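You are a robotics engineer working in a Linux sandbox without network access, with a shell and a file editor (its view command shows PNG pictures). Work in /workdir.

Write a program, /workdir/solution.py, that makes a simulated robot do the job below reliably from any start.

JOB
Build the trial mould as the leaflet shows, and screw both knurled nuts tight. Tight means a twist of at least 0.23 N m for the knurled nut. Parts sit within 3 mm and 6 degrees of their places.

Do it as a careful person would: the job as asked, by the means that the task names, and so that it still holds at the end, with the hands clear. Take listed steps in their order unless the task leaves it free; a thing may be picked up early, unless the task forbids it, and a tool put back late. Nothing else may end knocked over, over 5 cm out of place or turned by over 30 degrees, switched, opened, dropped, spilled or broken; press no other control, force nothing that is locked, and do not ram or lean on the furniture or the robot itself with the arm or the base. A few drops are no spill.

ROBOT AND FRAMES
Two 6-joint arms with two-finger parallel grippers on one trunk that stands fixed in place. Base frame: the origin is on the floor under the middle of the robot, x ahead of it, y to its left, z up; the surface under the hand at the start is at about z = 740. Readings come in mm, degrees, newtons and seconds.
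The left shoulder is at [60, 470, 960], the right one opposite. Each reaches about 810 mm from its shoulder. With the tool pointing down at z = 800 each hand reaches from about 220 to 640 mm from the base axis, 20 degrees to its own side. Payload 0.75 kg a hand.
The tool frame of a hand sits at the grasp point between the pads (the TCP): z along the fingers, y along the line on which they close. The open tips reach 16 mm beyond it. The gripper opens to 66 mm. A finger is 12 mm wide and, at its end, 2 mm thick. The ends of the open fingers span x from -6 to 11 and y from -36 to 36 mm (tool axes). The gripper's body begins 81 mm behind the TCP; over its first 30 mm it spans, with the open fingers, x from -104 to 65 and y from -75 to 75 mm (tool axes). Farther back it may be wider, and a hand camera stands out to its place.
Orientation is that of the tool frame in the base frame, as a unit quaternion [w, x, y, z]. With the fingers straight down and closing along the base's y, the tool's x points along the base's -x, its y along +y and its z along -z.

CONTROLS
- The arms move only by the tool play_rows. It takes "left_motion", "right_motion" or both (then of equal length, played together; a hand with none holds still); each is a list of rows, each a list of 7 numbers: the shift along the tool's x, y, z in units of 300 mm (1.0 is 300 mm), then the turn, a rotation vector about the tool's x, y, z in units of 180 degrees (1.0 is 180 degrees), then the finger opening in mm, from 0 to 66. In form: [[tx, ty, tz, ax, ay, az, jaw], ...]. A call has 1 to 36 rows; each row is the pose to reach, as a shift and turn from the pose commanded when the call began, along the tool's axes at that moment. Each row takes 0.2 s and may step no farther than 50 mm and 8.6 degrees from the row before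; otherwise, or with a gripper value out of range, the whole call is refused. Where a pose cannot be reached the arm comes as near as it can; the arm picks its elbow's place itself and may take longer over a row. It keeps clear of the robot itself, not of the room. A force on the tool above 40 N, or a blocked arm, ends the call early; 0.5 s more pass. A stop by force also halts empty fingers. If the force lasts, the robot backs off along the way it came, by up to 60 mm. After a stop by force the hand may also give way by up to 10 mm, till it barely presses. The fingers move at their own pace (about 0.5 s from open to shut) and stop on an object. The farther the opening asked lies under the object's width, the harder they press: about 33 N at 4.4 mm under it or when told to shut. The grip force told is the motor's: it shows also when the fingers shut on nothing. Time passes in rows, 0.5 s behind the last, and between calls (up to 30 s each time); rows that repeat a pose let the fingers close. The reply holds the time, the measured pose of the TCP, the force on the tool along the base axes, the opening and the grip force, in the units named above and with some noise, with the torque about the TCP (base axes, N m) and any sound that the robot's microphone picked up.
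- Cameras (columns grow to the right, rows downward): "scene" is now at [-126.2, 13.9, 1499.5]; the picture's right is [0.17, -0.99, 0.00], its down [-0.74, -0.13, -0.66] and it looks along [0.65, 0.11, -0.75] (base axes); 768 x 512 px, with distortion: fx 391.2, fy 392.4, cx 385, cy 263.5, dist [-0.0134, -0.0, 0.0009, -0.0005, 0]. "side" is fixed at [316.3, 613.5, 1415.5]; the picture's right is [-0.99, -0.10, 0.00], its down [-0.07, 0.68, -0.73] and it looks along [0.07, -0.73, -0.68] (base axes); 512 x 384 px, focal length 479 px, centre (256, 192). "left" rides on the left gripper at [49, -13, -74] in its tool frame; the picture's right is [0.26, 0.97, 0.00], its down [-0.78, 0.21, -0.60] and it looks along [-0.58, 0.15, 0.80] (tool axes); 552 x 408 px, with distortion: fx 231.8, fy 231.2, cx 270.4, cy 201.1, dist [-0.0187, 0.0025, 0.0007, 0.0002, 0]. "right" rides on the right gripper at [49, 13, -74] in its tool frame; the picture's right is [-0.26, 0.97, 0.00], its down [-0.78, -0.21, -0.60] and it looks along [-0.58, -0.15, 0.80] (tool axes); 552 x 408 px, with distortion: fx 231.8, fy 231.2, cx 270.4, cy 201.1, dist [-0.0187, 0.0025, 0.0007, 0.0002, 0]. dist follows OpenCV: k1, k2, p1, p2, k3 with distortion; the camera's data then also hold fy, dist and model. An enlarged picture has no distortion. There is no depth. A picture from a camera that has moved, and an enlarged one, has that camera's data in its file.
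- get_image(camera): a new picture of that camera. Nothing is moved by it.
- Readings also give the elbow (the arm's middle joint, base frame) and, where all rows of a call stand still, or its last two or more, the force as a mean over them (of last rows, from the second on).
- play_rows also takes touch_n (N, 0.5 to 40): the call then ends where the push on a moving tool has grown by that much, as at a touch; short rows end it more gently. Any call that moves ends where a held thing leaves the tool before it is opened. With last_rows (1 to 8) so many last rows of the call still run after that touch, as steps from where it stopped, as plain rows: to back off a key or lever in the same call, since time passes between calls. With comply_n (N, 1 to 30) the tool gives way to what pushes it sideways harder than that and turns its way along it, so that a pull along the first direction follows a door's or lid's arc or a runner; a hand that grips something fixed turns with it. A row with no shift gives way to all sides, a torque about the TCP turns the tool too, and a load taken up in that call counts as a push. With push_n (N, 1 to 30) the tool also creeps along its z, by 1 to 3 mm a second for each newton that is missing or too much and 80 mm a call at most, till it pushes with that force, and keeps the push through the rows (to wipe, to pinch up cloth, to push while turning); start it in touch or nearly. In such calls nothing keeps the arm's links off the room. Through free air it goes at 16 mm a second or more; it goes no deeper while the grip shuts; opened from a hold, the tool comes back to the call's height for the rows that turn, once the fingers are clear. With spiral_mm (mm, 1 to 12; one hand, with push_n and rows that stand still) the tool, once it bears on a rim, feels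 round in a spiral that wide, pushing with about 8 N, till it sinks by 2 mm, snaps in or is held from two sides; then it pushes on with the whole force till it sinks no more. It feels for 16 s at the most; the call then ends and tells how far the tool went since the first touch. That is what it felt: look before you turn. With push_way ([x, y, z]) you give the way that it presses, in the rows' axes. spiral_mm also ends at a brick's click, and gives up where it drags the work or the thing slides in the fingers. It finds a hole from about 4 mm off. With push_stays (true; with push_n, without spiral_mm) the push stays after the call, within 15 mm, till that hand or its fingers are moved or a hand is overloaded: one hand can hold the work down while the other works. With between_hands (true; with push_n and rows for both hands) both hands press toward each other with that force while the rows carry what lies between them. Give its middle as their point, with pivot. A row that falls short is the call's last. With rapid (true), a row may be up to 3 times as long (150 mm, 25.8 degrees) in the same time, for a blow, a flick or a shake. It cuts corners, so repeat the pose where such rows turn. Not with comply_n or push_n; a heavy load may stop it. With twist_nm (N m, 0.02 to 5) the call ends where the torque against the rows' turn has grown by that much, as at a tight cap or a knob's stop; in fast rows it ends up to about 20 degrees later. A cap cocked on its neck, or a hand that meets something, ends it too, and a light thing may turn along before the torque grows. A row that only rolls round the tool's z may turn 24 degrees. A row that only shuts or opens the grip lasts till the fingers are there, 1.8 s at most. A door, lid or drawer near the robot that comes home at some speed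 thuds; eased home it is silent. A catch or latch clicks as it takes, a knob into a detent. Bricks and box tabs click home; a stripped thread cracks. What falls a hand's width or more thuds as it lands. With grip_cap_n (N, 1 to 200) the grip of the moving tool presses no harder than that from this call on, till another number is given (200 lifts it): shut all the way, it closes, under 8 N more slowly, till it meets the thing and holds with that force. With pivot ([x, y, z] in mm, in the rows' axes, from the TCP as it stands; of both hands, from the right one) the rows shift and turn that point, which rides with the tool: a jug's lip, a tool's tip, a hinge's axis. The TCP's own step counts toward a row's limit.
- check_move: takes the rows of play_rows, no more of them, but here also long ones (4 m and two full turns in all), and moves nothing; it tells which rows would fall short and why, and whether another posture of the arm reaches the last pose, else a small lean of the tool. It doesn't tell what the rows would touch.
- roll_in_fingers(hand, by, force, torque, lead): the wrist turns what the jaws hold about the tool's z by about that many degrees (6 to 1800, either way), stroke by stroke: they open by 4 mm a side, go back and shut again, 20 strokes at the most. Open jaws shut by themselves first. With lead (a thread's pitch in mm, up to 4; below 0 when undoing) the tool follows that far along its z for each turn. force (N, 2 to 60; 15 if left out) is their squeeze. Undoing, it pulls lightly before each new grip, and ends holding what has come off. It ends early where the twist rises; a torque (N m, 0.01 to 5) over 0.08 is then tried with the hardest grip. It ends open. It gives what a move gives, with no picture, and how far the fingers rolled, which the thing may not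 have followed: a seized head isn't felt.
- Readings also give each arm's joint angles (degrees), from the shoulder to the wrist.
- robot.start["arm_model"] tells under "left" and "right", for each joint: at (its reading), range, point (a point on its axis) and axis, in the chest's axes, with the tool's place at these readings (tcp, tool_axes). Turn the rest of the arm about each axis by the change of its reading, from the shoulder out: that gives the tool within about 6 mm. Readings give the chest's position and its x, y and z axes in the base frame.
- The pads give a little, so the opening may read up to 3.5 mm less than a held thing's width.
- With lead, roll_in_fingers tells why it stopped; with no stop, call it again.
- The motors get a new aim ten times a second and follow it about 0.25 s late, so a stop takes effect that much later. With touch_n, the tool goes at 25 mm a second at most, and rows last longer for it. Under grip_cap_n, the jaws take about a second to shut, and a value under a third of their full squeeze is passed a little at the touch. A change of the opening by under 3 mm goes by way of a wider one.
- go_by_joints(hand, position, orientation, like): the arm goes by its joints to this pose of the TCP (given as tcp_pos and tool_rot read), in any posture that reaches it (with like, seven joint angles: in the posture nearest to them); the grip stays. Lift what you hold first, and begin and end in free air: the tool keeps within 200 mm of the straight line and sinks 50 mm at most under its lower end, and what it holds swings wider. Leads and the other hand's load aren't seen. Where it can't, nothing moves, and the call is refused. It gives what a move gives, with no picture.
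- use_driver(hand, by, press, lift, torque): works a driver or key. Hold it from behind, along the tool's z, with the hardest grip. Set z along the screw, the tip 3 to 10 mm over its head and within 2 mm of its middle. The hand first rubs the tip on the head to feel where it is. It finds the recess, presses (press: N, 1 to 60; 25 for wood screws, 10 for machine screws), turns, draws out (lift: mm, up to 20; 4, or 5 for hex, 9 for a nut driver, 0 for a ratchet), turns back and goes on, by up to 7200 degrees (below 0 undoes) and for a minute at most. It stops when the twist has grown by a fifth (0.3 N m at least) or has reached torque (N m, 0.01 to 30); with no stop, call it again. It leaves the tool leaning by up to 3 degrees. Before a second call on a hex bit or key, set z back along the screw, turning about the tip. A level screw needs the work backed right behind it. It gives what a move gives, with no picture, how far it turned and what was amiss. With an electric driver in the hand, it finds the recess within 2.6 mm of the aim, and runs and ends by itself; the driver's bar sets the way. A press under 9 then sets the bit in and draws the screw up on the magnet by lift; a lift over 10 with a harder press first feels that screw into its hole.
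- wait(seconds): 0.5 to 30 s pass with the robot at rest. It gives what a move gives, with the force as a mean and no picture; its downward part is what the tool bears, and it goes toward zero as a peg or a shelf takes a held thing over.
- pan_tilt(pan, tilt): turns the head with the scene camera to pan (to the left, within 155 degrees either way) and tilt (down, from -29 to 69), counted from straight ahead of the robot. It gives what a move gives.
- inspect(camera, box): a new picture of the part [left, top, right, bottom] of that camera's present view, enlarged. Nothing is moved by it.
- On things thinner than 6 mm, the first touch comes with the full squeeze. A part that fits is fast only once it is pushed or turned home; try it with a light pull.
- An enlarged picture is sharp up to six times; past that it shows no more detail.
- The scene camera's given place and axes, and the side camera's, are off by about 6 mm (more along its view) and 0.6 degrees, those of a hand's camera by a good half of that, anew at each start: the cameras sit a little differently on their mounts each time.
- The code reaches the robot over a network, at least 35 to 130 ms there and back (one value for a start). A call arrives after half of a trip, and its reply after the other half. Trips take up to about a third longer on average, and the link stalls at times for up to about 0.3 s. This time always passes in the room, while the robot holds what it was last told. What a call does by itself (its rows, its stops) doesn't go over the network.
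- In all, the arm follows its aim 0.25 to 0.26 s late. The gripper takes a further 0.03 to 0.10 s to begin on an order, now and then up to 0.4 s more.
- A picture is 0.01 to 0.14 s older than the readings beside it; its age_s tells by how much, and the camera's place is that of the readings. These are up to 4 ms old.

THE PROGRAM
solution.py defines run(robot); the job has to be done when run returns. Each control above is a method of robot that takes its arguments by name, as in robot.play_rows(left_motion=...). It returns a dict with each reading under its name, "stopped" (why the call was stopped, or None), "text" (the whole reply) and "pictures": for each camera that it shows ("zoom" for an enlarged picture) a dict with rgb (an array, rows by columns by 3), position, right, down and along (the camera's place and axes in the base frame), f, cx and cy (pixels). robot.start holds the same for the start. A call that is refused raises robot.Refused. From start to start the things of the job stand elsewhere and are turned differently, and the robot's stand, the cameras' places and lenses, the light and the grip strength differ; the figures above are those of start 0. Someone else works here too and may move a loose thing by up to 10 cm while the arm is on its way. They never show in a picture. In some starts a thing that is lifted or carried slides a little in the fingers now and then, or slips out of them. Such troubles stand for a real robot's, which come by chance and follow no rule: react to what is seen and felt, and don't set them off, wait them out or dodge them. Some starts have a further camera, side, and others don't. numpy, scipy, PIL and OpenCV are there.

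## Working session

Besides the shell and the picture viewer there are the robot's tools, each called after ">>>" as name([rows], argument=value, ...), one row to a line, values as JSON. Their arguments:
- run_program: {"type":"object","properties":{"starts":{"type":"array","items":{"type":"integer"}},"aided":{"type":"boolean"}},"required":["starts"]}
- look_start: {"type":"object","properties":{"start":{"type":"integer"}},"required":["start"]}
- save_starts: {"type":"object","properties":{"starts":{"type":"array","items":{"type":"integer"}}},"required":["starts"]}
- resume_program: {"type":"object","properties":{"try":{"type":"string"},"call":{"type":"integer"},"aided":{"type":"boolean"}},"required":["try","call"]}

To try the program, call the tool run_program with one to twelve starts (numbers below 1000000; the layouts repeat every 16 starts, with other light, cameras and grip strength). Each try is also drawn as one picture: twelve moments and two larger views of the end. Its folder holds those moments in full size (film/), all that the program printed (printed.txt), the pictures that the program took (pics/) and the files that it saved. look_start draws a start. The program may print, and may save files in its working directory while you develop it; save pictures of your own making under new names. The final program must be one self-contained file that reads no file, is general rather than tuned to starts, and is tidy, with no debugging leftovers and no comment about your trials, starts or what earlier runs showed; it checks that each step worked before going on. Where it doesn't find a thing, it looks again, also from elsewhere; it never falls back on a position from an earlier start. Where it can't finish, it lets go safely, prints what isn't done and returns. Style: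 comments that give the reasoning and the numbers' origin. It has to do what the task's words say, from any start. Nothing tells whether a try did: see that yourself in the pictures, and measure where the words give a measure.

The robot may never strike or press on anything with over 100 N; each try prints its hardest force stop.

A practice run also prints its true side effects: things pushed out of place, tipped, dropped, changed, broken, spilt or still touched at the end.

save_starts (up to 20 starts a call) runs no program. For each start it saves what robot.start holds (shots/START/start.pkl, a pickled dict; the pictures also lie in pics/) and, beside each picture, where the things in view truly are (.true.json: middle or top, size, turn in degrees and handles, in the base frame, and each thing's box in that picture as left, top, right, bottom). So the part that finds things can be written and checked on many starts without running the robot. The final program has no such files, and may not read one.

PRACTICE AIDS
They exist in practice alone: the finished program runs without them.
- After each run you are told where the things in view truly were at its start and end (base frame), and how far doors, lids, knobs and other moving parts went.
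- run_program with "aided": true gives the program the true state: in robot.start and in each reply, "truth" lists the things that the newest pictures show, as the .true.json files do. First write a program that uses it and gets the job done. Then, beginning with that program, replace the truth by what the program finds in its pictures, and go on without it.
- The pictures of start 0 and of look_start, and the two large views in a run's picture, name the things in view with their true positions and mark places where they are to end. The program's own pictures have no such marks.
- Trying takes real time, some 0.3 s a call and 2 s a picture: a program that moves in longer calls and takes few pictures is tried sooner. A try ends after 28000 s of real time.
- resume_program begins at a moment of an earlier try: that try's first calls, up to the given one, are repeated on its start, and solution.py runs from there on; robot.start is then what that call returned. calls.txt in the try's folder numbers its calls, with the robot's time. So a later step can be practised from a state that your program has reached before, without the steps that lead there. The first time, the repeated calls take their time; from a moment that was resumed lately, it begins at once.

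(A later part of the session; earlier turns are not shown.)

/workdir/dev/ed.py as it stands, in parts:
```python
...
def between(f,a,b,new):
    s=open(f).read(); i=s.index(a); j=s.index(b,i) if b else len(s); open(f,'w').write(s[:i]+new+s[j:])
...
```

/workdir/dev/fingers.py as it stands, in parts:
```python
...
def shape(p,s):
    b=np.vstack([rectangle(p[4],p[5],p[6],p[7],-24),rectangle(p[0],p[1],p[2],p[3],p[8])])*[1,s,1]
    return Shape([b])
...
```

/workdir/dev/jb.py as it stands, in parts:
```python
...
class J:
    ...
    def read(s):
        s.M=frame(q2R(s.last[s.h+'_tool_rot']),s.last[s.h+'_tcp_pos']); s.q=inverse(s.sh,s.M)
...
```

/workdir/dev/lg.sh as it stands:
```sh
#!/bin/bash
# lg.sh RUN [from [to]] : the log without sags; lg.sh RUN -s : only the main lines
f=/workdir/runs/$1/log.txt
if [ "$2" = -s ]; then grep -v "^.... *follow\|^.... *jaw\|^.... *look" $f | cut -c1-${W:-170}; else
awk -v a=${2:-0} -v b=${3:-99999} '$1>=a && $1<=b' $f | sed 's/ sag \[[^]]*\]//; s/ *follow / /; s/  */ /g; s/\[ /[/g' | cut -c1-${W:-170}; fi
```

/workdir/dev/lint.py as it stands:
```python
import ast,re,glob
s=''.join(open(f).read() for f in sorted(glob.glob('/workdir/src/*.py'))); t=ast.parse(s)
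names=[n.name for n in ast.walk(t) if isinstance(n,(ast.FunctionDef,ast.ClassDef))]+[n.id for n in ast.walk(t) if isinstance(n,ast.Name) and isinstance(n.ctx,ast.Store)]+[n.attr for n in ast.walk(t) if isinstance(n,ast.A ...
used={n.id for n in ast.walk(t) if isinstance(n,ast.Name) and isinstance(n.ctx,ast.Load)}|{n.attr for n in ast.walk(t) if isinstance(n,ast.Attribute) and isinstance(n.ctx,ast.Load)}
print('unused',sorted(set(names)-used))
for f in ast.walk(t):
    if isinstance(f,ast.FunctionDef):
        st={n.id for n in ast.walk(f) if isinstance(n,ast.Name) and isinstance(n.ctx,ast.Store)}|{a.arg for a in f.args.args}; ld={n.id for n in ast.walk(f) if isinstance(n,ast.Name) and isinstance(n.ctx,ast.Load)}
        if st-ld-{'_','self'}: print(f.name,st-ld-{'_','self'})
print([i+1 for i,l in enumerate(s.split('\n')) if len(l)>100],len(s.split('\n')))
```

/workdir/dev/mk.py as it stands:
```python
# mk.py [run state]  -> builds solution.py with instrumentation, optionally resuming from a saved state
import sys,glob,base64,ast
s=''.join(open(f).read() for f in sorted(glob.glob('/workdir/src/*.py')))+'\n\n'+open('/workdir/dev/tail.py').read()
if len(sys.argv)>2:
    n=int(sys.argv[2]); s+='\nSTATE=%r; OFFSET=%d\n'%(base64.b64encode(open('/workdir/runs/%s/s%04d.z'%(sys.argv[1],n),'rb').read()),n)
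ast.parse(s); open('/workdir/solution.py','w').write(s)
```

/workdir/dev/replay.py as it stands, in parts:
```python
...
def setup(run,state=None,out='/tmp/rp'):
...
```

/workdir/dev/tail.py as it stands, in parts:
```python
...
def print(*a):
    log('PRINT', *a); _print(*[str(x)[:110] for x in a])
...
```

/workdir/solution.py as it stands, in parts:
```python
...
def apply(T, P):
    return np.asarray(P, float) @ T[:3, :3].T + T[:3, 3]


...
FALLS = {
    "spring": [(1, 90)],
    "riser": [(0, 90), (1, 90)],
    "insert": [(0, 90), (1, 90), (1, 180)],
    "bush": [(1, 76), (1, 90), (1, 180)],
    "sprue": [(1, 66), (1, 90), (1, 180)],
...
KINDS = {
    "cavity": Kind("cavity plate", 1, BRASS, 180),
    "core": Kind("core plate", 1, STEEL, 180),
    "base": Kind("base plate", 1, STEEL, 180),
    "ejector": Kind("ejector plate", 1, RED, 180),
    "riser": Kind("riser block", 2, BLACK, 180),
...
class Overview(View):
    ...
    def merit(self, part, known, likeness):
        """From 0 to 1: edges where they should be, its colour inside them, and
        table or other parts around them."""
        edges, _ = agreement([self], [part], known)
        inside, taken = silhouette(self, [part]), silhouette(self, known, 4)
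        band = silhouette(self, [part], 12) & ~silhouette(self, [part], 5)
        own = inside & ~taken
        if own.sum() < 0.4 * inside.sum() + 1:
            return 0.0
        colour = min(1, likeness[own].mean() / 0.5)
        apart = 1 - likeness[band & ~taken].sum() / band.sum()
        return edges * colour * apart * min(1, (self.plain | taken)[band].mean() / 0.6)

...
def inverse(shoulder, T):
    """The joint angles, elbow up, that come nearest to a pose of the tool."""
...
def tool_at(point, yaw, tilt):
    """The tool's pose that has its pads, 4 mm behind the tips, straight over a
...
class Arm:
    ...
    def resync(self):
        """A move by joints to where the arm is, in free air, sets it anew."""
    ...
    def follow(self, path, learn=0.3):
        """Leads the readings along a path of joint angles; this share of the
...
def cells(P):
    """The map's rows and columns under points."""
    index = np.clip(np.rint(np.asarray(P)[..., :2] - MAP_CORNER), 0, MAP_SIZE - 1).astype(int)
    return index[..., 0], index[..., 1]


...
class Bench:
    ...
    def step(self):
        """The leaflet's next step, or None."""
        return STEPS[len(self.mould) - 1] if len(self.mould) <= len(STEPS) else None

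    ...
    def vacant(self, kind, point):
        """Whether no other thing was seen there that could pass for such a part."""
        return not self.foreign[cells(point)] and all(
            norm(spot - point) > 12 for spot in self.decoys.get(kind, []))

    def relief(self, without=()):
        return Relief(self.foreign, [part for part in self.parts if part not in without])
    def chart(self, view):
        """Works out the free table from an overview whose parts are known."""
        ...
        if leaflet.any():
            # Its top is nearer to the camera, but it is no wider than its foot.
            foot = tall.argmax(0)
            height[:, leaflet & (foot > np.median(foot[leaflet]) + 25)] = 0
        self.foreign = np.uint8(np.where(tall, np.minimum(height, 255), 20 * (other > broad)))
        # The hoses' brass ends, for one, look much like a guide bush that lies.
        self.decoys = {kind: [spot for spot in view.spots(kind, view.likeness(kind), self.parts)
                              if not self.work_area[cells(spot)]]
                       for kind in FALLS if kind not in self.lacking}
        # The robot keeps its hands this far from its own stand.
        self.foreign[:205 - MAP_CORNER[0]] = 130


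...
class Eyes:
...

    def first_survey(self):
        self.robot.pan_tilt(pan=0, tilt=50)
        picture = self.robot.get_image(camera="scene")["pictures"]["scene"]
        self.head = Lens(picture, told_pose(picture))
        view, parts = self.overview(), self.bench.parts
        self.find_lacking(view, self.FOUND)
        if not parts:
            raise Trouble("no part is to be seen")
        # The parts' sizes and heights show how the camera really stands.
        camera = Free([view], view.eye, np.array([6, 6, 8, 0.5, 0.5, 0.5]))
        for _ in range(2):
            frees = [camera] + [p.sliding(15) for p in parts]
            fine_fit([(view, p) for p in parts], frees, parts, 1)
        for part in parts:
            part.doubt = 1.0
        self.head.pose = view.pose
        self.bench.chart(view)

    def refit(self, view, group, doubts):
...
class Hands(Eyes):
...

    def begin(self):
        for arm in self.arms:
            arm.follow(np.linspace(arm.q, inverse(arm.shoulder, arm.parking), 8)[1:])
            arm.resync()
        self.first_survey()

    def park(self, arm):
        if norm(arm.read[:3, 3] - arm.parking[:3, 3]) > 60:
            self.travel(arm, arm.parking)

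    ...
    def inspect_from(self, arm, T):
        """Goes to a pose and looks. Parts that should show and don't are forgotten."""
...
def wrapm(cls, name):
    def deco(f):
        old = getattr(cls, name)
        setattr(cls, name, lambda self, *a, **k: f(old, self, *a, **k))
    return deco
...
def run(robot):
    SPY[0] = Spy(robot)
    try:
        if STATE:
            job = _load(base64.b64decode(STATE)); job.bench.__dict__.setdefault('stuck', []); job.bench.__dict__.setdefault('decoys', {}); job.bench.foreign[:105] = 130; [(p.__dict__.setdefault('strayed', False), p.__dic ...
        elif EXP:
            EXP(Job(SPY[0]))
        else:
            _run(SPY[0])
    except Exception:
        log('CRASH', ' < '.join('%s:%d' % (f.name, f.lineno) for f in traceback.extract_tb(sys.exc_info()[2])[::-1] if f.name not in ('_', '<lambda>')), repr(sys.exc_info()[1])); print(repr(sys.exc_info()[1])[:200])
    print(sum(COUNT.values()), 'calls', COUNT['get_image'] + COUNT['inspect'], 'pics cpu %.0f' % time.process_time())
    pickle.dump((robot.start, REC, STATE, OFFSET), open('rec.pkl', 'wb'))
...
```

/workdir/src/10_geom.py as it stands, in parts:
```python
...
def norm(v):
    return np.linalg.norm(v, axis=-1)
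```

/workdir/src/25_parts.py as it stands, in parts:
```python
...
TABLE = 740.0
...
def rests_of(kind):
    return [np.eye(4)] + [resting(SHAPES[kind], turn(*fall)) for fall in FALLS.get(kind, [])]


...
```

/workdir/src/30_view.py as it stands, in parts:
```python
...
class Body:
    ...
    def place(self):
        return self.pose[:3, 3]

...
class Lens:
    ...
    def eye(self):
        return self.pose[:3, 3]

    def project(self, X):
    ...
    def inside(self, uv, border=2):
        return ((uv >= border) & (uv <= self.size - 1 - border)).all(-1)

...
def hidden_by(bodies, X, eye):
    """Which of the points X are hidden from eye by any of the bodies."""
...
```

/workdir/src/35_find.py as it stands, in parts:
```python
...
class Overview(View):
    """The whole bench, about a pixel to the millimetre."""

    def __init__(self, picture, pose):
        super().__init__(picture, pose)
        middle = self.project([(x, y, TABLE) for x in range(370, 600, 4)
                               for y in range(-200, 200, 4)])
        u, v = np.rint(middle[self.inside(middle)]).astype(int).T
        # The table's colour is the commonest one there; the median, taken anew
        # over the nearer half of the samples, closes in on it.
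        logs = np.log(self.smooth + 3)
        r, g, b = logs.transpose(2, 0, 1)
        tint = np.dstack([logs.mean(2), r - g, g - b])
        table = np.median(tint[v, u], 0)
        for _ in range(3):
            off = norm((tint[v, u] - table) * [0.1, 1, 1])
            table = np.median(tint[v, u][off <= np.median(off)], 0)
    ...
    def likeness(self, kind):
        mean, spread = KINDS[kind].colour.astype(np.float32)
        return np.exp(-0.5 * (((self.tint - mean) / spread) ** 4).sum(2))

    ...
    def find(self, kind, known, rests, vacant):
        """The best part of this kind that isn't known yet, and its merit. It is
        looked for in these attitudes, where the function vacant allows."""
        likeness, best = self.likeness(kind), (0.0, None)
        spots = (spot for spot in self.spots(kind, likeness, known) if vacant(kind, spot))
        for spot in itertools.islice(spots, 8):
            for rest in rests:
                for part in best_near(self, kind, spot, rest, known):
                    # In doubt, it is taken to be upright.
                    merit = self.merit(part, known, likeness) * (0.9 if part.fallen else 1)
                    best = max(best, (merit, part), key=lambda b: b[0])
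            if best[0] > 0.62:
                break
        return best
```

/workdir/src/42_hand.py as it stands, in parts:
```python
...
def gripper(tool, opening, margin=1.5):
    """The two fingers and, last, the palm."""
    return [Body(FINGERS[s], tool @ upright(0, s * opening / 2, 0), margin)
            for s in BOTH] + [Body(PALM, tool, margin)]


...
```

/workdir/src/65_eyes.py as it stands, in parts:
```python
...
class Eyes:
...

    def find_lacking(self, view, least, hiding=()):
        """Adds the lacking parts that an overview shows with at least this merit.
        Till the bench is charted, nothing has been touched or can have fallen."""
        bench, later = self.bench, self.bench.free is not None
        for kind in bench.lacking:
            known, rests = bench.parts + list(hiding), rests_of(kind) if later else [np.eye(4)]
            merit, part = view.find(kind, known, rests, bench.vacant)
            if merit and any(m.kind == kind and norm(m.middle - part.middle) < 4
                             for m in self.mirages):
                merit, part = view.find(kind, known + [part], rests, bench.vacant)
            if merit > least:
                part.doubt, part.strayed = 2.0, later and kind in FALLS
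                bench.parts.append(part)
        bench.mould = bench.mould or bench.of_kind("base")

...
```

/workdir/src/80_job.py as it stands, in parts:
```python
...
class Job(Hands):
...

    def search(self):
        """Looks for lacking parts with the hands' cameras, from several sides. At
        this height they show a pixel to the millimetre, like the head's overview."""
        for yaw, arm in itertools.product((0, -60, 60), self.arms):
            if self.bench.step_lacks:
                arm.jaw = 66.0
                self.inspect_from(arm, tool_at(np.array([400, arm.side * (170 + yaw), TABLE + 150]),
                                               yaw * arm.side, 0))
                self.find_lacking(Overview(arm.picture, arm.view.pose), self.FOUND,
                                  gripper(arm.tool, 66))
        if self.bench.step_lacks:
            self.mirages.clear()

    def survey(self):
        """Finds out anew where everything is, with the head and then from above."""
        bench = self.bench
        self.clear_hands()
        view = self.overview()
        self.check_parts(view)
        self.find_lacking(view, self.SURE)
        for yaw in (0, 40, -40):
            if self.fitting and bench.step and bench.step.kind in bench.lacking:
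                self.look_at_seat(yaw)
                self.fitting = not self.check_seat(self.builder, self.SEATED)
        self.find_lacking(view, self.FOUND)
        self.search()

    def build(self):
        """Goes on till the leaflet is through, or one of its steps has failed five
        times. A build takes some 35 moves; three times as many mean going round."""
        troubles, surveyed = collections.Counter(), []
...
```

```bash
cd /workdir; cat > /tmp/t6.py <<'E'
import sys,pickle,base64; sys.path.insert(0,'/workdir/dev'); import replay,time,numpy as np
run=sys.argv[1]
g,r=replay.setup(run,out='/tmp/rp'+run); g['SPY'][0]=g['Spy'](r); job=g['_load'](open('/workdir/runs/%s/end.z'%run,'rb').read()); globals().update({k:v for k,v in g.items() if k[:2]!='__' and k not in('run','print')})
views=pickle.load(open('/workdir/runs/%s/views.pkl'%run,'rb')); b=job.bench
V=[(Overview(p,pose),gripper(tool,66)) for h,x,y,yaw,p,pose,tool in views]
print([v[:4] for v in views])
for part in b.parts:
    row=[]
    for v,fing in V:
        known=[p for p in b.parts if p is not part]+fing
        try: m,p=v.find(part.kind,known,[np.eye(4)],lambda k,s:True)
        except Exception as e: row.append(' ERR'); continue
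        row.append('  . ' if m<0.3 else ('%3d ' if norm(p.middle-part.middle)<5 else '%3d!')%(100*m))
    print('%-8s%5d%5d'%(part.kind,*part.place[:2]),''.join(row),flush=True)
E
(python /tmp/t6.py 034_start13 > /tmp/f1.txt 2>&1 & python /tmp/t6.py 034_start14 > /tmp/f2.txt 2>&1; wait); cat /tmp/f1.txt /tmp/f2.txt; python - <<'E'
import pickle,cv2,numpy as np
v=pickle.load(open('/workdir/runs/034_start13/views.pkl','rb'))
ims=[cv2.resize(x[4]['rgb'][:,:,::-1],None,fx=.6,fy=.6) for x in v]
cv2.imwrite('/tmp/z.png',np.vstack([np.hstack(ims[i:i+4]) for i in (0,4,8)]))
E
```

```text
[('left', 400, 170, 0), ('left', 280, 170, 0), ('left', 300, 90, -50), ('left', 400, 90, -40), ('left', 330, 260, 40), ('left', 480, 200, 0), ('right', 400, 170, 0), ('right', 280, 170, 0), ('right', 300, 90, -50), ('right', 400, 90, -40), ('right', 330, 260, 40), ('right', 480, 200, 0)]
cavity    576  104   .   .   .   .   .   .   .   .   .   .   .   . 
core      459  124   .   .   .   .   .   .   .   .   .   .   .   . 
base      559  -81   .   .   .   .   .   .   .   .   .   .   .   . 
ejector   444    0   .   .   .   .   .   .   .   .   .   .   .   . 
riser     355  -46   .   .   .   .   .   .   .   .   .   .   .   . 
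riser     350   36   .   .   .   .   .   .   .   .   .   .   .   . 
ring      453 -302   .   .   .   .   .   .   .   .   .   .   .   . 
block     449 -103   .   .   .   .   .   .   .   .   .   .   .   . 
insert    553 -296   .   .   .   .   .   .   .   .   .   .   .   . 
insert    338 -136   .   .   .   .   .   .   .   .   .   .   .   . 
nut       461 -162   .   .   .   .   .   .   .   .   .   .   .   . 
nut       498 -232   .   .   .   .   .   .   .   .   .   .   .   . 
bush      339 -366   .   .   .   .   .   .   .   .   .   .   .   . 
bush      594 -210   .   .   .   .   .   .   .   .   .   .   .   . 
spring    553 -228   .   .   .   .   .   .   .   .   .   .   .   . 
spring    382 -165   .   .   .   .   .   .   .   .   .   .   .   . 
sprue     328 -205   .   .   .   .   .   .   .   .   .   .   .   . 
[('left', 400, 170, 0), ('left', 280, 170, 0), ('left', 300, 90, -50), ('left', 400, 90, -40), ('left', 330, 260, 40), ('left', 480, 200, 0), ('right', 400, 170, 0), ('right', 280, 170, 0), ('right', 300, 90, -50), ('right', 400, 90, -40), ('right', 330, 260, 40), ('right', 480, 200, 0)]
cavity    582  103   .   .   .   .   .   .   .   .   .   .   .   . 
core      488   87   .   .   .   .   .   .   .   .   .   .   .   . 
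base      527  -93   .   .   .   .   .   .   .   .   .   .   .   . 
ejector   371  140   .   .   .   .   .   .   .   .   .   .   .   . 
riser     385   64   .   .   .   .   .   .   .   .   .   .   .   . 
riser     347  -93   .   .   .   .   .   .   .   .   .   .   .   . 
ring      429  -38   .   .   .   .   .   .   .   .   .   .   .   . 
block     442 -107   .   .   .   .   .   .   .   .   .   .   .   . 
insert    370 -283   .   .   .   .   .   .   .   .   .   .   .   . 
insert    328   -7   .   .   .   .   .   .   .   .   .   .   .   . 
nut       374 -158   .   .   .   .   .   .   .   .   .   .   .   . 
nut       607 -137   .   .   .   .   .   .   .   .   .   .   .   . 
bush      358 -213   .   .   .   .   .   .   .   .   .   .   .   . 
bush      591 -268   .   .   .   .   .   .   .   .   .   .   .   . 
spring    458 -329   .   .   .   .   .   .   .   .   .   .   .   . 
spring    299 -304   .   .   .   .   .   .   .   .   .   .   .   . 
sprue     424 -253   .   .   .   .   .   .   .   .   .   .   .   . 
```

View /tmp/z.png

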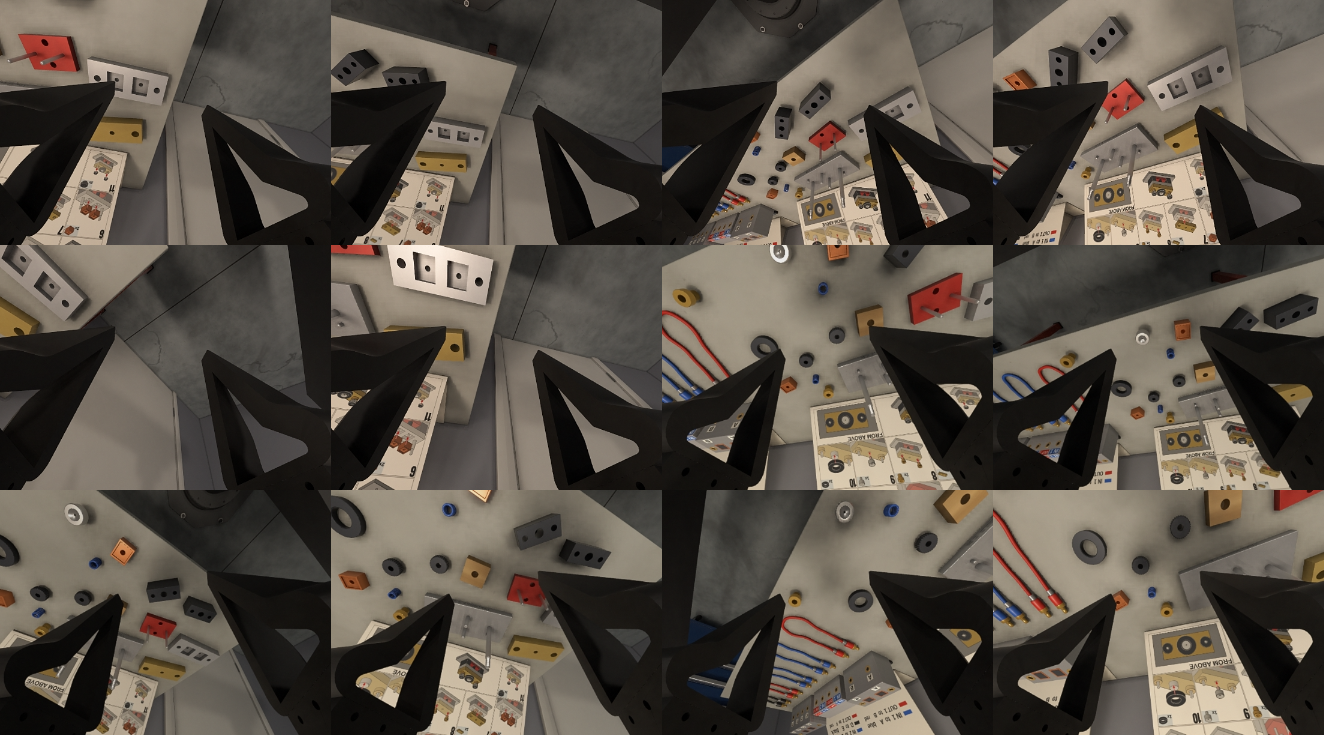

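```bash
cd /workdir; python - <<'E'
import sys; sys.path.insert(0,'dev'); from ed import *
sub(F,'''    """The whole bench, about a pixel to the millimetre."""

    def __init__(self, picture, pose):
        super().__init__(picture, pose)
        middle = self.project([(x, y, TABLE) for x in range(370, 600, 4)
                               for y in range(-200, 200, 4)])
        u, v = np.rint(middle[self.inside(middle)]).astype(int).T
''','''    """Much of the bench, about a pixel to the millimetre; a hand's fingers may
    be in front of it."""

    def __init__(self, picture, pose, fingers=()):
        super().__init__(picture, pose)
        self.fingers = list(fingers)
        middle = np.array([(x, y, TABLE) for x in range(370, 600, 4) for y in range(-200, 200, 4)])
        middle = self.project(middle[~hidden_by(fingers, middle, self.eye)])
        u, v = np.rint(middle[self.inside(middle)]).astype(int).T
''')
sub(F,"""        likeness, best = self.likeness(kind), (0.0, None)
""","""        likeness, known, best = self.likeness(kind), known + self.fingers, (0.0, None)
""")
sub(Y,"def find_lacking(self, view, least, hiding=()):","def find_lacking(self, view, least):")
sub(Y,"""            known, rests = bench.parts + list(hiding), rests_of(kind) if later else [np.eye(4)]
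            merit, part = view.find(kind, known, rests, bench.vacant)
""","""            rests = rests_of(kind) if later else [np.eye(4)]
            merit, part = view.find(kind, bench.parts, rests, bench.vacant)
""")
sub(Y,"view.find(kind, known + [part], rests","view.find(kind, bench.parts + [part], rests")
E
sed -i 's/V=\[(Overview(p,pose),gripper(tool,66))/V=[(Overview(p,pose,gripper(tool,66)[:2]),[])/' /tmp/t6.py
(python /tmp/t6.py 034_start13 > /tmp/f1.txt 2>&1 & python /tmp/t6.py 034_start14 > /tmp/f2.txt 2>&1; wait); cat /tmp/f1.txt; tail -n +2 /tmp/f2.txt
```

```text
[('left', 400, 170, 0), ('left', 280, 170, 0), ('left', 300, 90, -50), ('left', 400, 90, -40), ('left', 330, 260, 40), ('left', 480, 200, 0), ('right', 400, 170, 0), ('right', 280, 170, 0), ('right', 300, 90, -50), ('right', 400, 90, -40), ('right', 330, 260, 40), ('right', 480, 200, 0)]
cavity    576  104  82  86   .  50!  .   .   .   .  86  88   .  38!
core      459  124  90  86  84  85  84  50  83   .  61   .   .   . 
base      559  -81   .   .  71  73   .  60  39! 30!  .   .  34! 48!
ejector   444    0  86   .  85  88   .  67! 83   .  80  81   .  92!
riser     355  -46   .  81  79  88   .   .  66  90  85  66   .   . 
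riser     350   36   .  87  87   .   .   .   .  85  79  63   .   . 
ring      453 -302   .   .  83   .   .   .  88  88  89  86  85   . 
block     449 -103   .   .  81   .   .   .  87  86   .  89  86  90 
insert    553 -296   .   .  73   .   .   .  73  69  69  67   .   . 
insert    338 -136   .   .   .  80   .   .  86  63  74   .   .   . 
nut       461 -162   .   .  77   .   .   .  80  73  82  76  75  78 
nut       498 -232   .   .  68   .   .   .  76  68  68  77   .  78 
bush      339 -366   .   .   .   .   .   .  82  80   .   .  80   . 
bush      594 -210   .   .  74  73   .   .  83  75   .  81   .  82 
spring    553 -228   .   .  81   .   .   .  74  80  77  77  41! 71 
spring    382 -165   .   .  79   .   .   .  74  73  74  84  86   . 
sprue     328 -205   .   .   .   .   .   .  52  72  57   .  55   . 
cavity    582  103  81  83   .  49!  .   .  30!  .  84  86   .  38!
core      488   87  87  87   .  88  81  70  85  38! 83  85   .  77!
base      527  -93   .   .  67  70   .   .  33! 64  49! 65   .  67 
ejector   371  140  83  76  84  82  80   .   .   .  83   .   .   . 
riser     385   64  68   .  75  33   .   .  84! 79! 83   .   .   . 
riser     347  -93   .  92  90   .   .   .  42!  .  87  62   .   . 
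ring      429  -38  80   .  85   .   .   .  81   .  85  74   .   . 
block     442 -107   .   .  83   .   .   .  88  88   .  89  85  88 
insert    370 -283   .   .   .   .   .   .  82   .  76   .  63   . 
insert    328   -7   .  66  65   .   .   .   .  74  67  76   .   . 
nut       374 -158   .   .  82   .   .   .  75  83  77  37  68   . 
nut       607 -137   .   .  50   .   .   .   .   .   .   .  30! 85 
bush      358 -213   .   .  38!  .   .   .  38  79  84   .  72   . 
bush      591 -268   .   .  74   .   .   .  77  75  74  82   .  82 
spring    458 -329   .   .  65   .   .   .  78   .   .   .  74   . 
spring    299 -304   .   .   .   .   .   .  87  74   .   .  77   . 
sprue     424 -253   .   .   .   .   .   .  61  68  72  65   .  38 
```

```bash
cd /workdir; python - <<'E'
import sys; sys.path.insert(0,'dev'); from ed import *
sub(F,"""        if own.sum() < 0.4 * inside.sum() + 1:
""","""        shown = self.inside(self.project(apply(part.pose, part.shape.corners)))
        if own.sum() < 0.4 * inside.sum() + 1 or shown.mean() < 0.8:
""")
sub(B,'''        """Whether no other thing was seen there that could pass for such a part."""
        return not self.foreign[cells(point)] and all(
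            norm(spot - point) > 12 for spot in self.decoys.get(kind, []))
''','''        """Whether no other thing was seen there that could pass for such a part.
        That is known only if all of its kind had been found for the chart."""
        return kind not in self.decoys or not self.foreign[cells(point)] and all(
            norm(spot - point) > 12 for spot in self.decoys[kind])
''')
sub(B,"for kind in FALLS if kind not in self.lacking}","for kind in KINDS if kind not in self.lacking}")
sub(Y,'''    def first_survey(self):
        self.robot''','''    def first_overview(self):
        """Finds the parts as they stand at the start, and returns the view."""
        self.robot''')
sub(Y,"""        self.head.pose = view.pose
        self.bench.chart(view)
""","""        self.head.pose = view.pose
        return view
""")
between(H,"    def begin(self):","    def park","")
between(J,"    def search(self):","    def survey",'''    def search(self, kinds):
        """Looks for lacking parts of these kinds with the hands' cameras. From this
        height they show a pixel to the millimetre, and these stations cover the
        bench between them."""
        stations = (300, 90, -50), (400, 170, 0), (280, 170, 0), (480, 200, 0)
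        for (x, y, yaw), arm in itertools.product(stations, self.arms):
            if set(kinds) & set(self.bench.lacking):
                arm.jaw = 66.0
                self.inspect_from(arm, tool_at(np.array([x, y * arm.side, TABLE + 150]),
                                               yaw * arm.side, 0))
                view = Overview(arm.picture, arm.view.pose, gripper(arm.tool, 66)[:2])
                self.find_lacking(view, self.SURE)

    def begin(self):
        for arm in self.arms:
            arm.follow(np.linspace(arm.q, inverse(arm.shoulder, arm.parking), 8)[1:])
            arm.resync()
        view = self.first_overview()
        self.bench.chart(view)
        if self.bench.lacking:
            self.search(KINDS)
            self.bench.chart(view)

''')
sub(J,"""        self.find_lacking(view, self.FOUND)
        self.search()
""","""        self.find_lacking(view, self.FOUND)
        if bench.step_lacks:
            self.search([bench.step.kind if bench.mould else "base"])
        if bench.step_lacks:
            self.mirages.clear()
""")
sub(T,"job.bench.__dict__.setdefault('decoys', {});","job.bench.__dict__.setdefault('decoys', {k: [] for k in KINDS});")
E
python dev/lint.py; sed -n '/    def survey/,$p' src/80_job.py; python dev/mk.py; cat >> solution.py <<'E'
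@wrapm(Overview, 'find')
def _(old, self, kind, *a, **k):
    if not self.fingers and len(REC) < 12 and kind in ('ejector', 'nut', 'core'): return 0.0, None
    return old(self, kind, *a, **k)
E
```

```text
unused ['_', '__len__', 'run']
[] 2322
    def survey(self):
        """Finds out anew where everything is, with the head and then from above."""
        bench = self.bench
        self.clear_hands()
        view = self.overview()
        self.check_parts(view)
        self.find_lacking(view, self.SURE)
        for yaw in (0, 40, -40):
            if self.fitting and bench.step and bench.step.kind in bench.lacking:
                self.look_at_seat(yaw)
                self.fitting = not self.check_seat(self.builder, self.SEATED)
        self.find_lacking(view, self.FOUND)
        if bench.step_lacks:
            self.search([bench.step.kind if bench.mould else "base"])
        if bench.step_lacks:
            self.mirages.clear()

    def build(self):
        """Goes on till the leaflet is through, or one of its steps has failed five
        times. A build takes some 35 moves; three times as many mean going round."""
        troubles, surveyed = collections.Counter(), []
        for _ in range(100):
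            try:
                if self.bench.free is None:
                    self.begin()
                if surveyed != self.bench.lacking or self.bench.step_lacks:
                    self.survey()
                    surveyed = self.bench.lacking
                if self.bench.step is None:
                    return
                self.advance()
            except Trouble as trouble:
                print(f"Looking again: {trouble}.")
                troubles[self.bench.step] += 1
                surveyed = None
                if troubles[self.bench.step] == 5:
                    return

    def finish(self):
        for _ in range(3):
            try:
                self.clear_hands()
                break
            except Trouble as trouble:
                print(f"While clearing the hands: {trouble}.")
        left = [KINDS[step.kind].name for step in STEPS[max(0, len(self.bench.mould) - 1):]]
        print(f"Not fitted: {', '.join(left)}." if left else "The mould is built, its nuts tight.")


def run(robot):
    job = Job(robot)
    try:
        job.build()
    except Exception as error:      # whatever it was, the hands still have to let go safely
        print(f"Stopped by {error!r}.")
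    job.finish()
```

>>> run_program(starts=[13,14,15,17,26], aided=true)

```text
start 13: the program ran to its end; ended at 1323 s after 737 calls; force stops 0; side effects: none; picture: runs/035_start13/film.png
truly, at the start (base frame, mm): mould base plate middle [558.0, -85.0, 796.0], turned -83.0 degrees; ejector plate middle [444.0, -2.0, 770.0], turned 101.0 degrees; core plate middle [460.0, 123.0, 749.0], turned -88.0 degrees; cavity plate middle [578.0, 102.0, 750.0], turned -79.0 degrees; riser block middle [351.0, 35.0, 756.0], turned -168.0 degrees; return spring middle [550.0, -231.0, 750.0], turned 4.0 degrees; copper insert middle [337.0, -136.0, 750.0], turned 83.0 degrees; guide bush middle [334.0, -365.0, 753.0], turned -146.0 degrees; riser block middle [355.0, -47.0, 756.0], turned 44.0 degrees; return spring middle [380.0, -166.0, 750.0], turned 86.0 degrees; copper insert middle [550.0, -298.0, 750.0], turned 16.0 degrees; guide bush middle [591.0, -213.0, 753.0], turned -82.0 degrees; sprue bush middle [326.0, -205.0, 755.0], turned 27.0 degrees; locating ring middle [450.0, -304.0, 745.0], turned 145.0 degrees; knurled nut middle [496.0, -235.0, 748.0], turned -78.0 degrees; knurled nut middle [459.0, -163.0, 748.0], turned -58.0 degrees
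truly, at the end (base frame, mm): mould base plate middle [478.0, -249.0, 796.0], turned -111.0 degrees; ejector plate middle [478.0, -249.0, 786.0], turned -112.0 degrees; core plate middle [478.0, -249.0, 797.0], turned -111.0 degrees; cavity plate middle [478.0, -249.0, 816.0], turned -111.0 degrees; riser block middle [460.0, -296.0, 772.0], turned -111.0 degrees; return spring middle [492.0, -255.0, 778.0], turned 43.0 degrees; copper insert middle [486.0, -230.0, 806.0], turned 69.0 degrees; guide bush middle [496.0, -203.0, 823.0], turned -96.0 degrees; riser block middle [496.0, -203.0, 772.0], turned 69.0 degrees; return spring middle [463.0, -243.0, 778.0], turned 114.0 degrees; copper insert middle [471.0, -268.0, 806.0], turned 69.0 degrees; guide bush middle [460.0, -296.0, 823.0], turned -83.0 degrees; sprue bush middle [478.0, -250.0, 825.0], turned 57.0 degrees; locating ring middle [479.0, -250.0, 831.0], turned -148.0 degrees; knurled nut middle [496.0, -203.0, 844.0], turned -76.0 degrees; knurled nut middle [460.0, -296.0, 844.0], turned -49.0 degrees
Looking again: not where it was: ring.
Looking again: the knurled nut lies another way than it seemed to.
The mould is built, its nuts tight.
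737 calls 113 pics cpu 82

start 14: the program ran to its end; ended at 1191 s after 636 calls; force stops 0; side effects: none; picture: runs/035_start14/film.png
truly, at the start (base frame, mm): mould base plate middle [533.0, -90.0, 796.0], turned -86.0 degrees; ejector plate middle [375.0, 142.0, 770.0], turned -152.0 degrees; core plate middle [493.0, 90.0, 749.0], turned -91.0 degrees; cavity plate middle [586.0, 106.0, 750.0], turned -76.0 degrees; riser block middle [390.0, 66.0, 756.0], turned 74.0 degrees; return spring middle [306.0, -302.0, 750.0], turned 24.0 degrees; copper insert middle [333.0, -6.0, 750.0], turned -83.0 degrees; guide bush middle [598.0, -265.0, 753.0], turned -141.0 degrees; riser block middle [353.0, -92.0, 756.0], turned -161.0 degrees; return spring middle [465.0, -327.0, 750.0], turned 169.0 degrees; copper insert middle [377.0, -281.0, 750.0], turned 180.0 degrees; guide bush middle [364.0, -211.0, 753.0], turned 18.0 degrees; sprue bush middle [430.0, -251.0, 755.0], turned 114.0 degrees; locating ring middle [434.0, -37.0, 745.0], turned -149.0 degrees; knurled nut middle [380.0, -157.0, 748.0], turned 156.0 degrees; knurled nut middle [614.0, -135.0, 748.0], turned -23.0 degrees
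truly, at the end (base frame, mm): mould base plate middle [508.0, -218.0, 796.0], turned -99.0 degrees; ejector plate middle [508.0, -218.0, 786.0], turned 82.0 degrees; core plate middle [509.0, -218.0, 797.0], turned -99.0 degrees; cavity plate middle [509.0, -218.0, 816.0], turned -99.0 degrees; riser block middle [501.0, -268.0, 772.0], turned -100.0 degrees; return spring middle [493.0, -216.0, 778.0], turned 77.0 degrees; copper insert middle [506.0, -239.0, 806.0], turned -99.0 degrees; guide bush middle [501.0, -268.0, 823.0], turned -111.0 degrees; riser block middle [517.0, -169.0, 772.0], turned -99.0 degrees; return spring middle [524.0, -221.0, 778.0], turned -145.0 degrees; copper insert middle [513.0, -197.0, 806.0], turned -99.0 degrees; guide bush middle [516.0, -169.0, 823.0], turned 149.0 degrees; sprue bush middle [509.0, -219.0, 825.0], turned -177.0 degrees; locating ring middle [510.0, -219.0, 831.0], turned 171.0 degrees; knurled nut middle [516.0, -169.0, 844.0], turned 169.0 degrees; knurled nut middle [614.0, -135.0, 748.0], turned -23.0 degrees
Looking again: not where it was: spring.
Looking again: the left arm stopped in row 8 (left hand): the held thing left the tool; the commanded pose is 
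Looking again: the right arm stopped in row 3 (right hand): the held thing left the tool; the commanded pose i
Looking again: there is no way to move the knurled nut.
Looking again: not to be found: nut.
Looking again: there is no way to move the knurled nut.
Looking again: not where it was: nut.
Looking again: not where it was: nut.
Not fitted: knurled nut.
636 calls 120 pics cpu 101

start 15: the program ran to its end; ended at 1580 s after 849 calls; force stops 0; side effects: none; picture: runs/035_start15/film.png
truly, at the start (base frame, mm): mould base plate middle [561.0, 146.0, 796.0], turned -89.0 degrees; ejector plate middle [374.0, 222.0, 770.0], turned 5.0 degrees; core plate middle [452.0, 356.0, 749.0], turned 3.0 degrees; cavity plate middle [580.0, 315.0, 750.0], turned -88.0 degrees; riser block middle [460.0, 209.0, 756.0], turned 169.0 degrees; return spring middle [328.0, -150.0, 750.0], turned -75.0 degrees; copper insert middle [355.0, 318.0, 750.0], turned -85.0 degrees; guide bush middle [627.0, -138.0, 753.0], turned 52.0 degrees; riser block middle [377.0, 146.0, 756.0], turned -1.0 degrees; return spring middle [500.0, -25.0, 750.0], turned 46.0 degrees; copper insert middle [561.0, -160.0, 750.0], turned -111.0 degrees; guide bush middle [370.0, -24.0, 753.0], turned -4.0 degrees; sprue bush middle [320.0, -24.0, 755.0], turned 109.0 degrees; locating ring middle [445.0, -53.0, 745.0], turned -6.0 degrees; knurled nut middle [556.0, -36.0, 748.0], turned 119.0 degrees; knurled nut middle [544.0, -108.0, 748.0], turned 92.0 degrees
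truly, at the end (base frame, mm): mould base plate middle [535.0, 316.0, 796.0], turned -83.0 degrees; ejector plate middle [535.0, 316.0, 786.0], turned -83.0 degrees; core plate middle [535.0, 316.0, 797.0], turned -83.0 degrees; cavity plate middle [535.0, 315.0, 816.0], turned 97.0 degrees; riser block middle [541.0, 266.0, 772.0], turned 97.0 degrees; return spring middle [551.0, 318.0, 778.0], turned -127.0 degrees; copper insert middle [532.0, 336.0, 806.0], turned -83.0 degrees; guide bush middle [542.0, 266.0, 823.0], turned -79.0 degrees; riser block middle [529.0, 365.0, 772.0], turned -83.0 degrees; return spring middle [519.0, 314.0, 778.0], turned 47.0 degrees; copper insert middle [537.0, 295.0, 806.0], turned -83.0 degrees; guide bush middle [529.0, 365.0, 823.0], turned 21.0 degrees; sprue bush middle [535.0, 315.0, 825.0], turned 147.0 degrees; locating ring middle [534.0, 315.0, 831.0], turned -36.0 degrees; knurled nut middle [542.0, 266.0, 844.0], turned 43.0 degrees; knurled nut middle [529.0, 366.0, 844.0], turned 76.0 degrees
Looking again: the left arm stopped in row 1 (left hand): the held thing left the tool; the commanded pose is 
Looking again: the guide bush stuck 16.4 mm short.
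Looking again: the left arm stopped in row 2 (left hand): the held thing left the tool; the commanded pose is 
Looking again: there is no way to move the knurled nut.
The mould is built, its nuts tight.
849 calls 123 pics cpu 84

start 17: the program ran to its end; ended at 1336 s after 719 calls; force stops 0; side effects: none; picture: runs/035_start17/film.png
truly, at the start (base frame, mm): mould base plate middle [510.0, 38.0, 796.0], turned -72.0 degrees; ejector plate middle [324.0, 302.0, 770.0], turned 130.0 degrees; core plate middle [427.0, 258.0, 749.0], turned -98.0 degrees; cavity plate middle [533.0, 228.0, 750.0], turned -77.0 degrees; riser block middle [335.0, 182.0, 756.0], turned -68.0 degrees; return spring middle [292.0, -154.0, 750.0], turned -139.0 degrees; copper insert middle [395.0, -85.0, 750.0], turned -109.0 degrees; guide bush middle [599.0, -210.0, 753.0], turned 84.0 degrees; riser block middle [332.0, -217.0, 756.0], turned 30.0 degrees; return spring middle [388.0, 94.0, 750.0], turned 145.0 degrees; copper insert middle [484.0, -192.0, 750.0], turned -46.0 degrees; guide bush middle [281.0, 73.0, 753.0], turned 140.0 degrees; sprue bush middle [345.0, 63.0, 755.0], turned -110.0 degrees; locating ring middle [294.0, -57.0, 745.0], turned 23.0 degrees; knurled nut middle [463.0, -91.0, 748.0], turned -7.0 degrees; knurled nut middle [336.0, 9.0, 748.0], turned 16.0 degrees
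truly, at the end (base frame, mm): mould base plate middle [446.0, 170.0, 796.0], turned -69.0 degrees; ejector plate middle [446.0, 169.0, 786.0], turned 111.0 degrees; core plate middle [446.0, 169.0, 797.0], turned -69.0 degrees; cavity plate middle [446.0, 169.0, 816.0], turned -69.0 degrees; riser block middle [427.0, 216.0, 772.0], turned -69.0 degrees; return spring middle [460.0, 175.0, 778.0], turned 83.0 degrees; copper insert middle [438.0, 188.0, 806.0], turned 111.0 degrees; guide bush middle [464.0, 123.0, 823.0], turned -169.0 degrees; riser block middle [464.0, 123.0, 772.0], turned -69.0 degrees; return spring middle [431.0, 163.0, 778.0], turned 77.0 degrees; copper insert middle [453.0, 149.0, 806.0], turned -69.0 degrees; guide bush middle [428.0, 216.0, 823.0], turned 96.0 degrees; sprue bush middle [446.0, 169.0, 825.0], turned -81.0 degrees; locating ring middle [445.0, 169.0, 831.0], turned 56.0 degrees; knurled nut middle [464.0, 123.0, 844.0], turned -58.0 degrees; knurled nut middle [428.0, 216.0, 844.0], turned -20.0 degrees
The mould is built, its nuts tight.
719 calls 102 pics cpu 76

start 26: the program ran to its end; ended at 1333 s after 731 calls; force stops 0; side effects: none; picture: runs/035_start26/film.png
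truly, at the start (base frame, mm): mould base plate middle [500.0, -11.0, 796.0], turned -89.0 degrees; ejector plate middle [322.0, 188.0, 770.0], turned 4.0 degrees; core plate middle [413.0, 165.0, 749.0], turned -93.0 degrees; cavity plate middle [551.0, 167.0, 750.0], turned -92.0 degrees; riser block middle [330.0, 106.0, 756.0], turned 155.0 degrees; return spring middle [415.0, -116.0, 750.0], turned 60.0 degrees; copper insert middle [537.0, -161.0, 750.0], turned 138.0 degrees; guide bush middle [274.0, -107.0, 753.0], turned -140.0 degrees; riser block middle [302.0, 38.0, 756.0], turned 76.0 degrees; return spring middle [321.0, -7.0, 750.0], turned -34.0 degrees; copper insert middle [330.0, -160.0, 750.0], turned -11.0 degrees; guide bush middle [651.0, -279.0, 753.0], turned -62.0 degrees; sprue bush middle [407.0, 42.0, 755.0], turned -26.0 degrees; locating ring middle [299.0, -235.0, 745.0], turned 147.0 degrees; knurled nut middle [470.0, -318.0, 748.0], turned 53.0 degrees; knurled nut middle [373.0, -293.0, 748.0], turned 97.0 degrees
truly, at the end (base frame, mm): mould base plate middle [486.0, -175.0, 796.0], turned -92.0 degrees; ejector plate middle [486.0, -175.0, 786.0], turned -92.0 degrees; core plate middle [486.0, -175.0, 797.0], turned -92.0 degrees; cavity plate middle [486.0, -175.0, 816.0], turned -92.0 degrees; riser block middle [484.0, -226.0, 772.0], turned 88.0 degrees; return spring middle [470.0, -175.0, 778.0], turned 131.0 degrees; copper insert middle [485.0, -196.0, 806.0], turned 88.0 degrees; guide bush middle [488.0, -126.0, 823.0], turned -105.0 degrees; riser block middle [487.0, -125.0, 772.0], turned 88.0 degrees; return spring middle [502.0, -176.0, 778.0], turned -17.0 degrees; copper insert middle [486.0, -155.0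, 806.0], turned 89.0 degrees; guide bush middle [484.0, -225.0, 823.0], turned 10.0 degrees; sprue bush middle [486.0, -176.0, 825.0], turned -59.0 degrees; locating ring middle [486.0, -176.0, 831.0], turned -165.0 degrees; knurled nut middle [484.0, -225.0, 844.0], turned 80.0 degrees; knurled nut middle [488.0, -125.0, 844.0], turned 129.0 degrees
Looking again: the right arm stopped in row 3 (right hand): the held thing left the tool; the commanded pose i
Looking again: not where it was: riser.
The mould is built, its nuts tight.
731 calls 106 pics cpu 85
```

```bash
cd /workdir; W=170 dev/lg.sh 035_start14 -s | grep "PRINT\|CARRY\|TOW\|True\|find\|surveyed\|TIGHTEN\|SURVEY"; echo;  W=170 dev/lg.sh 035_start15 -s | grep "PRINT\|True\|surveyed\|TIGHTEN\|SURVEY\|nut\|TOW"
```

```text
  12   find core 0.22 [502.9  40.9 740. ] 0
  12   find ejector 0.85 [372.1 141.1 740. ] 0
  12   find nut 0.87 [ 374.5 -158.7  740. ] 0
  12   find nut 0.68 [ 604.7 -138.5  746.4] 51
  17   find core 0.83 [489.7  87.9 740. ] 0
  17 CARRY spring to [ 410. -320.] lean 0>0
  19 PRINT Looking again: not where it was: spring.
  19 SURVEY ['spring']
  22   find spring 0.83 [ 411.8 -305.   740. ] 0
  22   surveyed [] ['spring lean 0/0 off 7']
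  22 TOW base 17 steps to [ 506.  -224.9] 81
  50 CARRY insert to [ 410. -200.] lean 0>0
  64 CARRY ejector to [340.   0.] lean 0>0
 170 CARRY riser to [330.   0.] lean 0>0
 216 CARRY core to [350. -20.] lean 0>0
 226 PRINT Looking again: the left arm stopped in row 8 (left hand): the held thing left the tool; the commanded pose is now the measured one.
 226 SURVEY []
 232   find core 0.84 [485.2  76.3 740. ] 0
 232   surveyed [] ['core lean 0/0 off 4']
 232 CARRY core to [350. -20.] lean 0>0
 317 CARRY cavity to [350. -20.] lean 0>0
 447 PRINT Looking again: the right arm stopped in row 3 (right hand): the held thing left the tool; the commanded pose is now the measured one.
 447 SURVEY []
 453   find ring 0.87 [433.7 -36.1 740. ] 0
 453   surveyed [] ['ring lean 0/0 off 5']
 580   TIGHTEN 0.36 idle 0.10 roll 58 26 32 33 39 30 36 37 41 35 37 35 36 35 30 29 24 21 17 14 16 12 16 29 31 36 47 43 46 45
 583 PRINT Looking again: there is no way to move the knurled nut.
 583 SURVEY ['nut']
 588   find nut 0.83 [ 607.8 -137.8  740. ] 0
 588   find nut 0.14 [658.  125.2 753.9] 90
 588   find nut 0.83 [ 607.8 -137.8  740. ] 0
 588   find nut 0.14 [658.  125.2 753.9] 90
 590   find nut 0.58 [ 612.2 -137.7  746.4] 51
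 593   find nut 0.59 [407.4 199.7 753.9] 90
 596   find nut 0.00 None None
 599   find nut 0.77 [ 607.3 -137.7  740. ] 0
 599   find nut 0.00 None None
 602   find nut 0.10 [684.9 123.7 753.9] 90
 605   find nut 0.63 [ 606.8 -137.5  740. ] 0
 605   find nut 0.00 None None
 608   find nut 0.13 [689.5 125.1 753.9] 90
 611   find nut 0.18 [ 456.2 -121.4  753.9] 90
 611   surveyed ['nut'] []
 611 PRINT Looking again: not to be found: nut.
 611 SURVEY ['nut']
 614   find nut 0.83 [ 607.8 -137.8  740. ] 0
 614   surveyed [] ['nut lean 0/0 off 7']
 614 PRINT Looking again: there is no way to move the knurled nut.
 614 SURVEY ['nut']
 616   find nut 0.83 [ 607.8 -137.8  740. ] 0
 616   find nut 0.15 [660.4 125.4 753.9] 90
 616   find nut 0.83 [ 607.8 -137.8  740. ] 0
 616   find nut 0.15 [660.4 125.4 753.9] 90
 618   find nut 0.68 [ 607.1 -136.   740. ] 0
 618   find nut 0.00 None None
 621   find nut 0.62 [409.9 204.5 753.9] 90
 621   surveyed [] ['nut lean 90/0 off 403']
 621 CARRY nut to [335.9   2.8] lean 90>89
 624 PRINT Looking again: not where it was: nut.
 624 SURVEY ['nut']
 627   find nut 0.83 [ 607.8 -137.8  740. ] 0
 627   find nut 0.15 [656.5 125.  753.9] 90
 627   find nut 0.83 [ 607.8 -137.8  740. ] 0
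 627   find nut 0.15 [656.5 125.  753.9] 90
 629   find nut 0.62 [ 607.9 -136.6  740. ] 0
 629   find nut 0.00 None None
 632   find nut 0.62 [410.  206.9 753.9] 90
 632   surveyed [] ['nut lean 90/0 off 405']
 632 CARRY nut to [335.9   2.8] lean 90>89
 635 PRINT Looking again: not where it was: nut.
 636 PRINT Not fitted: knurled nut.
 636 PRINT 636 calls 120 pics cpu 101

  12   find nut 0.65 [565.6 -48.1 746.4] 51
  12   find nut 0.70 [ 549.6 -118.9  740. ] 0
  44 PRINT Looking again: the left arm stopped in row 1 (left hand): the held thing left the tool; the commanded pose is now the measured one.
  44 SURVEY []
  50   surveyed [] ['core lean 0/0 off 13']
  50 TOW base 20 steps to [546.8 289.5] 93
 467 PRINT Looking again: the guide bush stuck 16.4 mm short.
 467 SURVEY []
 477   surveyed [] []
 588 PRINT Looking again: the left arm stopped in row 2 (left hand): the held thing left the tool; the commanded pose is now the measured one.
 588 SURVEY []
 594   surveyed [] ['ring lean 0/0 off 13']
 617 CARRY nut to [370.  20.] lean 0>0
 617 PICK right nut tilt 12 at [ 550.  -118.9  765.9]
 620   attitude nut False 0>0
 633 PICK left nut tilt 0 at [371.5  16.9 764.5]
 636   attitude nut False 0>0
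 642 FIT left nut
 651   sunk nut from [-0.2  0.2 18.4] short 8.0 [0.1 1.4 9.2 0.1 0.  0.1]
 726   TIGHTEN 0.34 idle 0.11 roll 19 23 32 35 41 42 44 44 47
 729 PRINT Looking again: there is no way to move the knurled nut.
 729 SURVEY ['nut']
 734   find nut 0.85 [562.6 -47.7 740. ] 0
 734   find nut 0.15 [ 516.7 -367.   746.4] 51
 734   find nut 0.85 [562.6 -47.7 740. ] 0
 734   find nut 0.15 [ 516.7 -367.   746.4] 51
 736   find nut 0.73 [561.7 -46.8 740. ] 0
 736   surveyed [] ['nut lean 0/0 off 12']
 736 CARRY nut to [390.  40.] lean 0>0
 736 PICK right nut tilt 24 at [559.5 -48.6 766.5]
 739   attitude nut False 0>0
 753 PICK left nut tilt 0 at [394.6  40.6 764.5]
 756   attitude nut False 0>0
 764 FIT left nut
 770   sunk nut from [ 0.4 -0.2 18.5] short 8.0 [ 0.2  1.1  8.8  0.3 -0.1 -0.1]
 843   TIGHTEN 0.34 idle 0.09 roll 36 31 32 33 35 35 41 41 45 42
 849 PRINT The mould is built, its nuts tight.
 849 PRINT 849 calls 123 pics cpu 84
```

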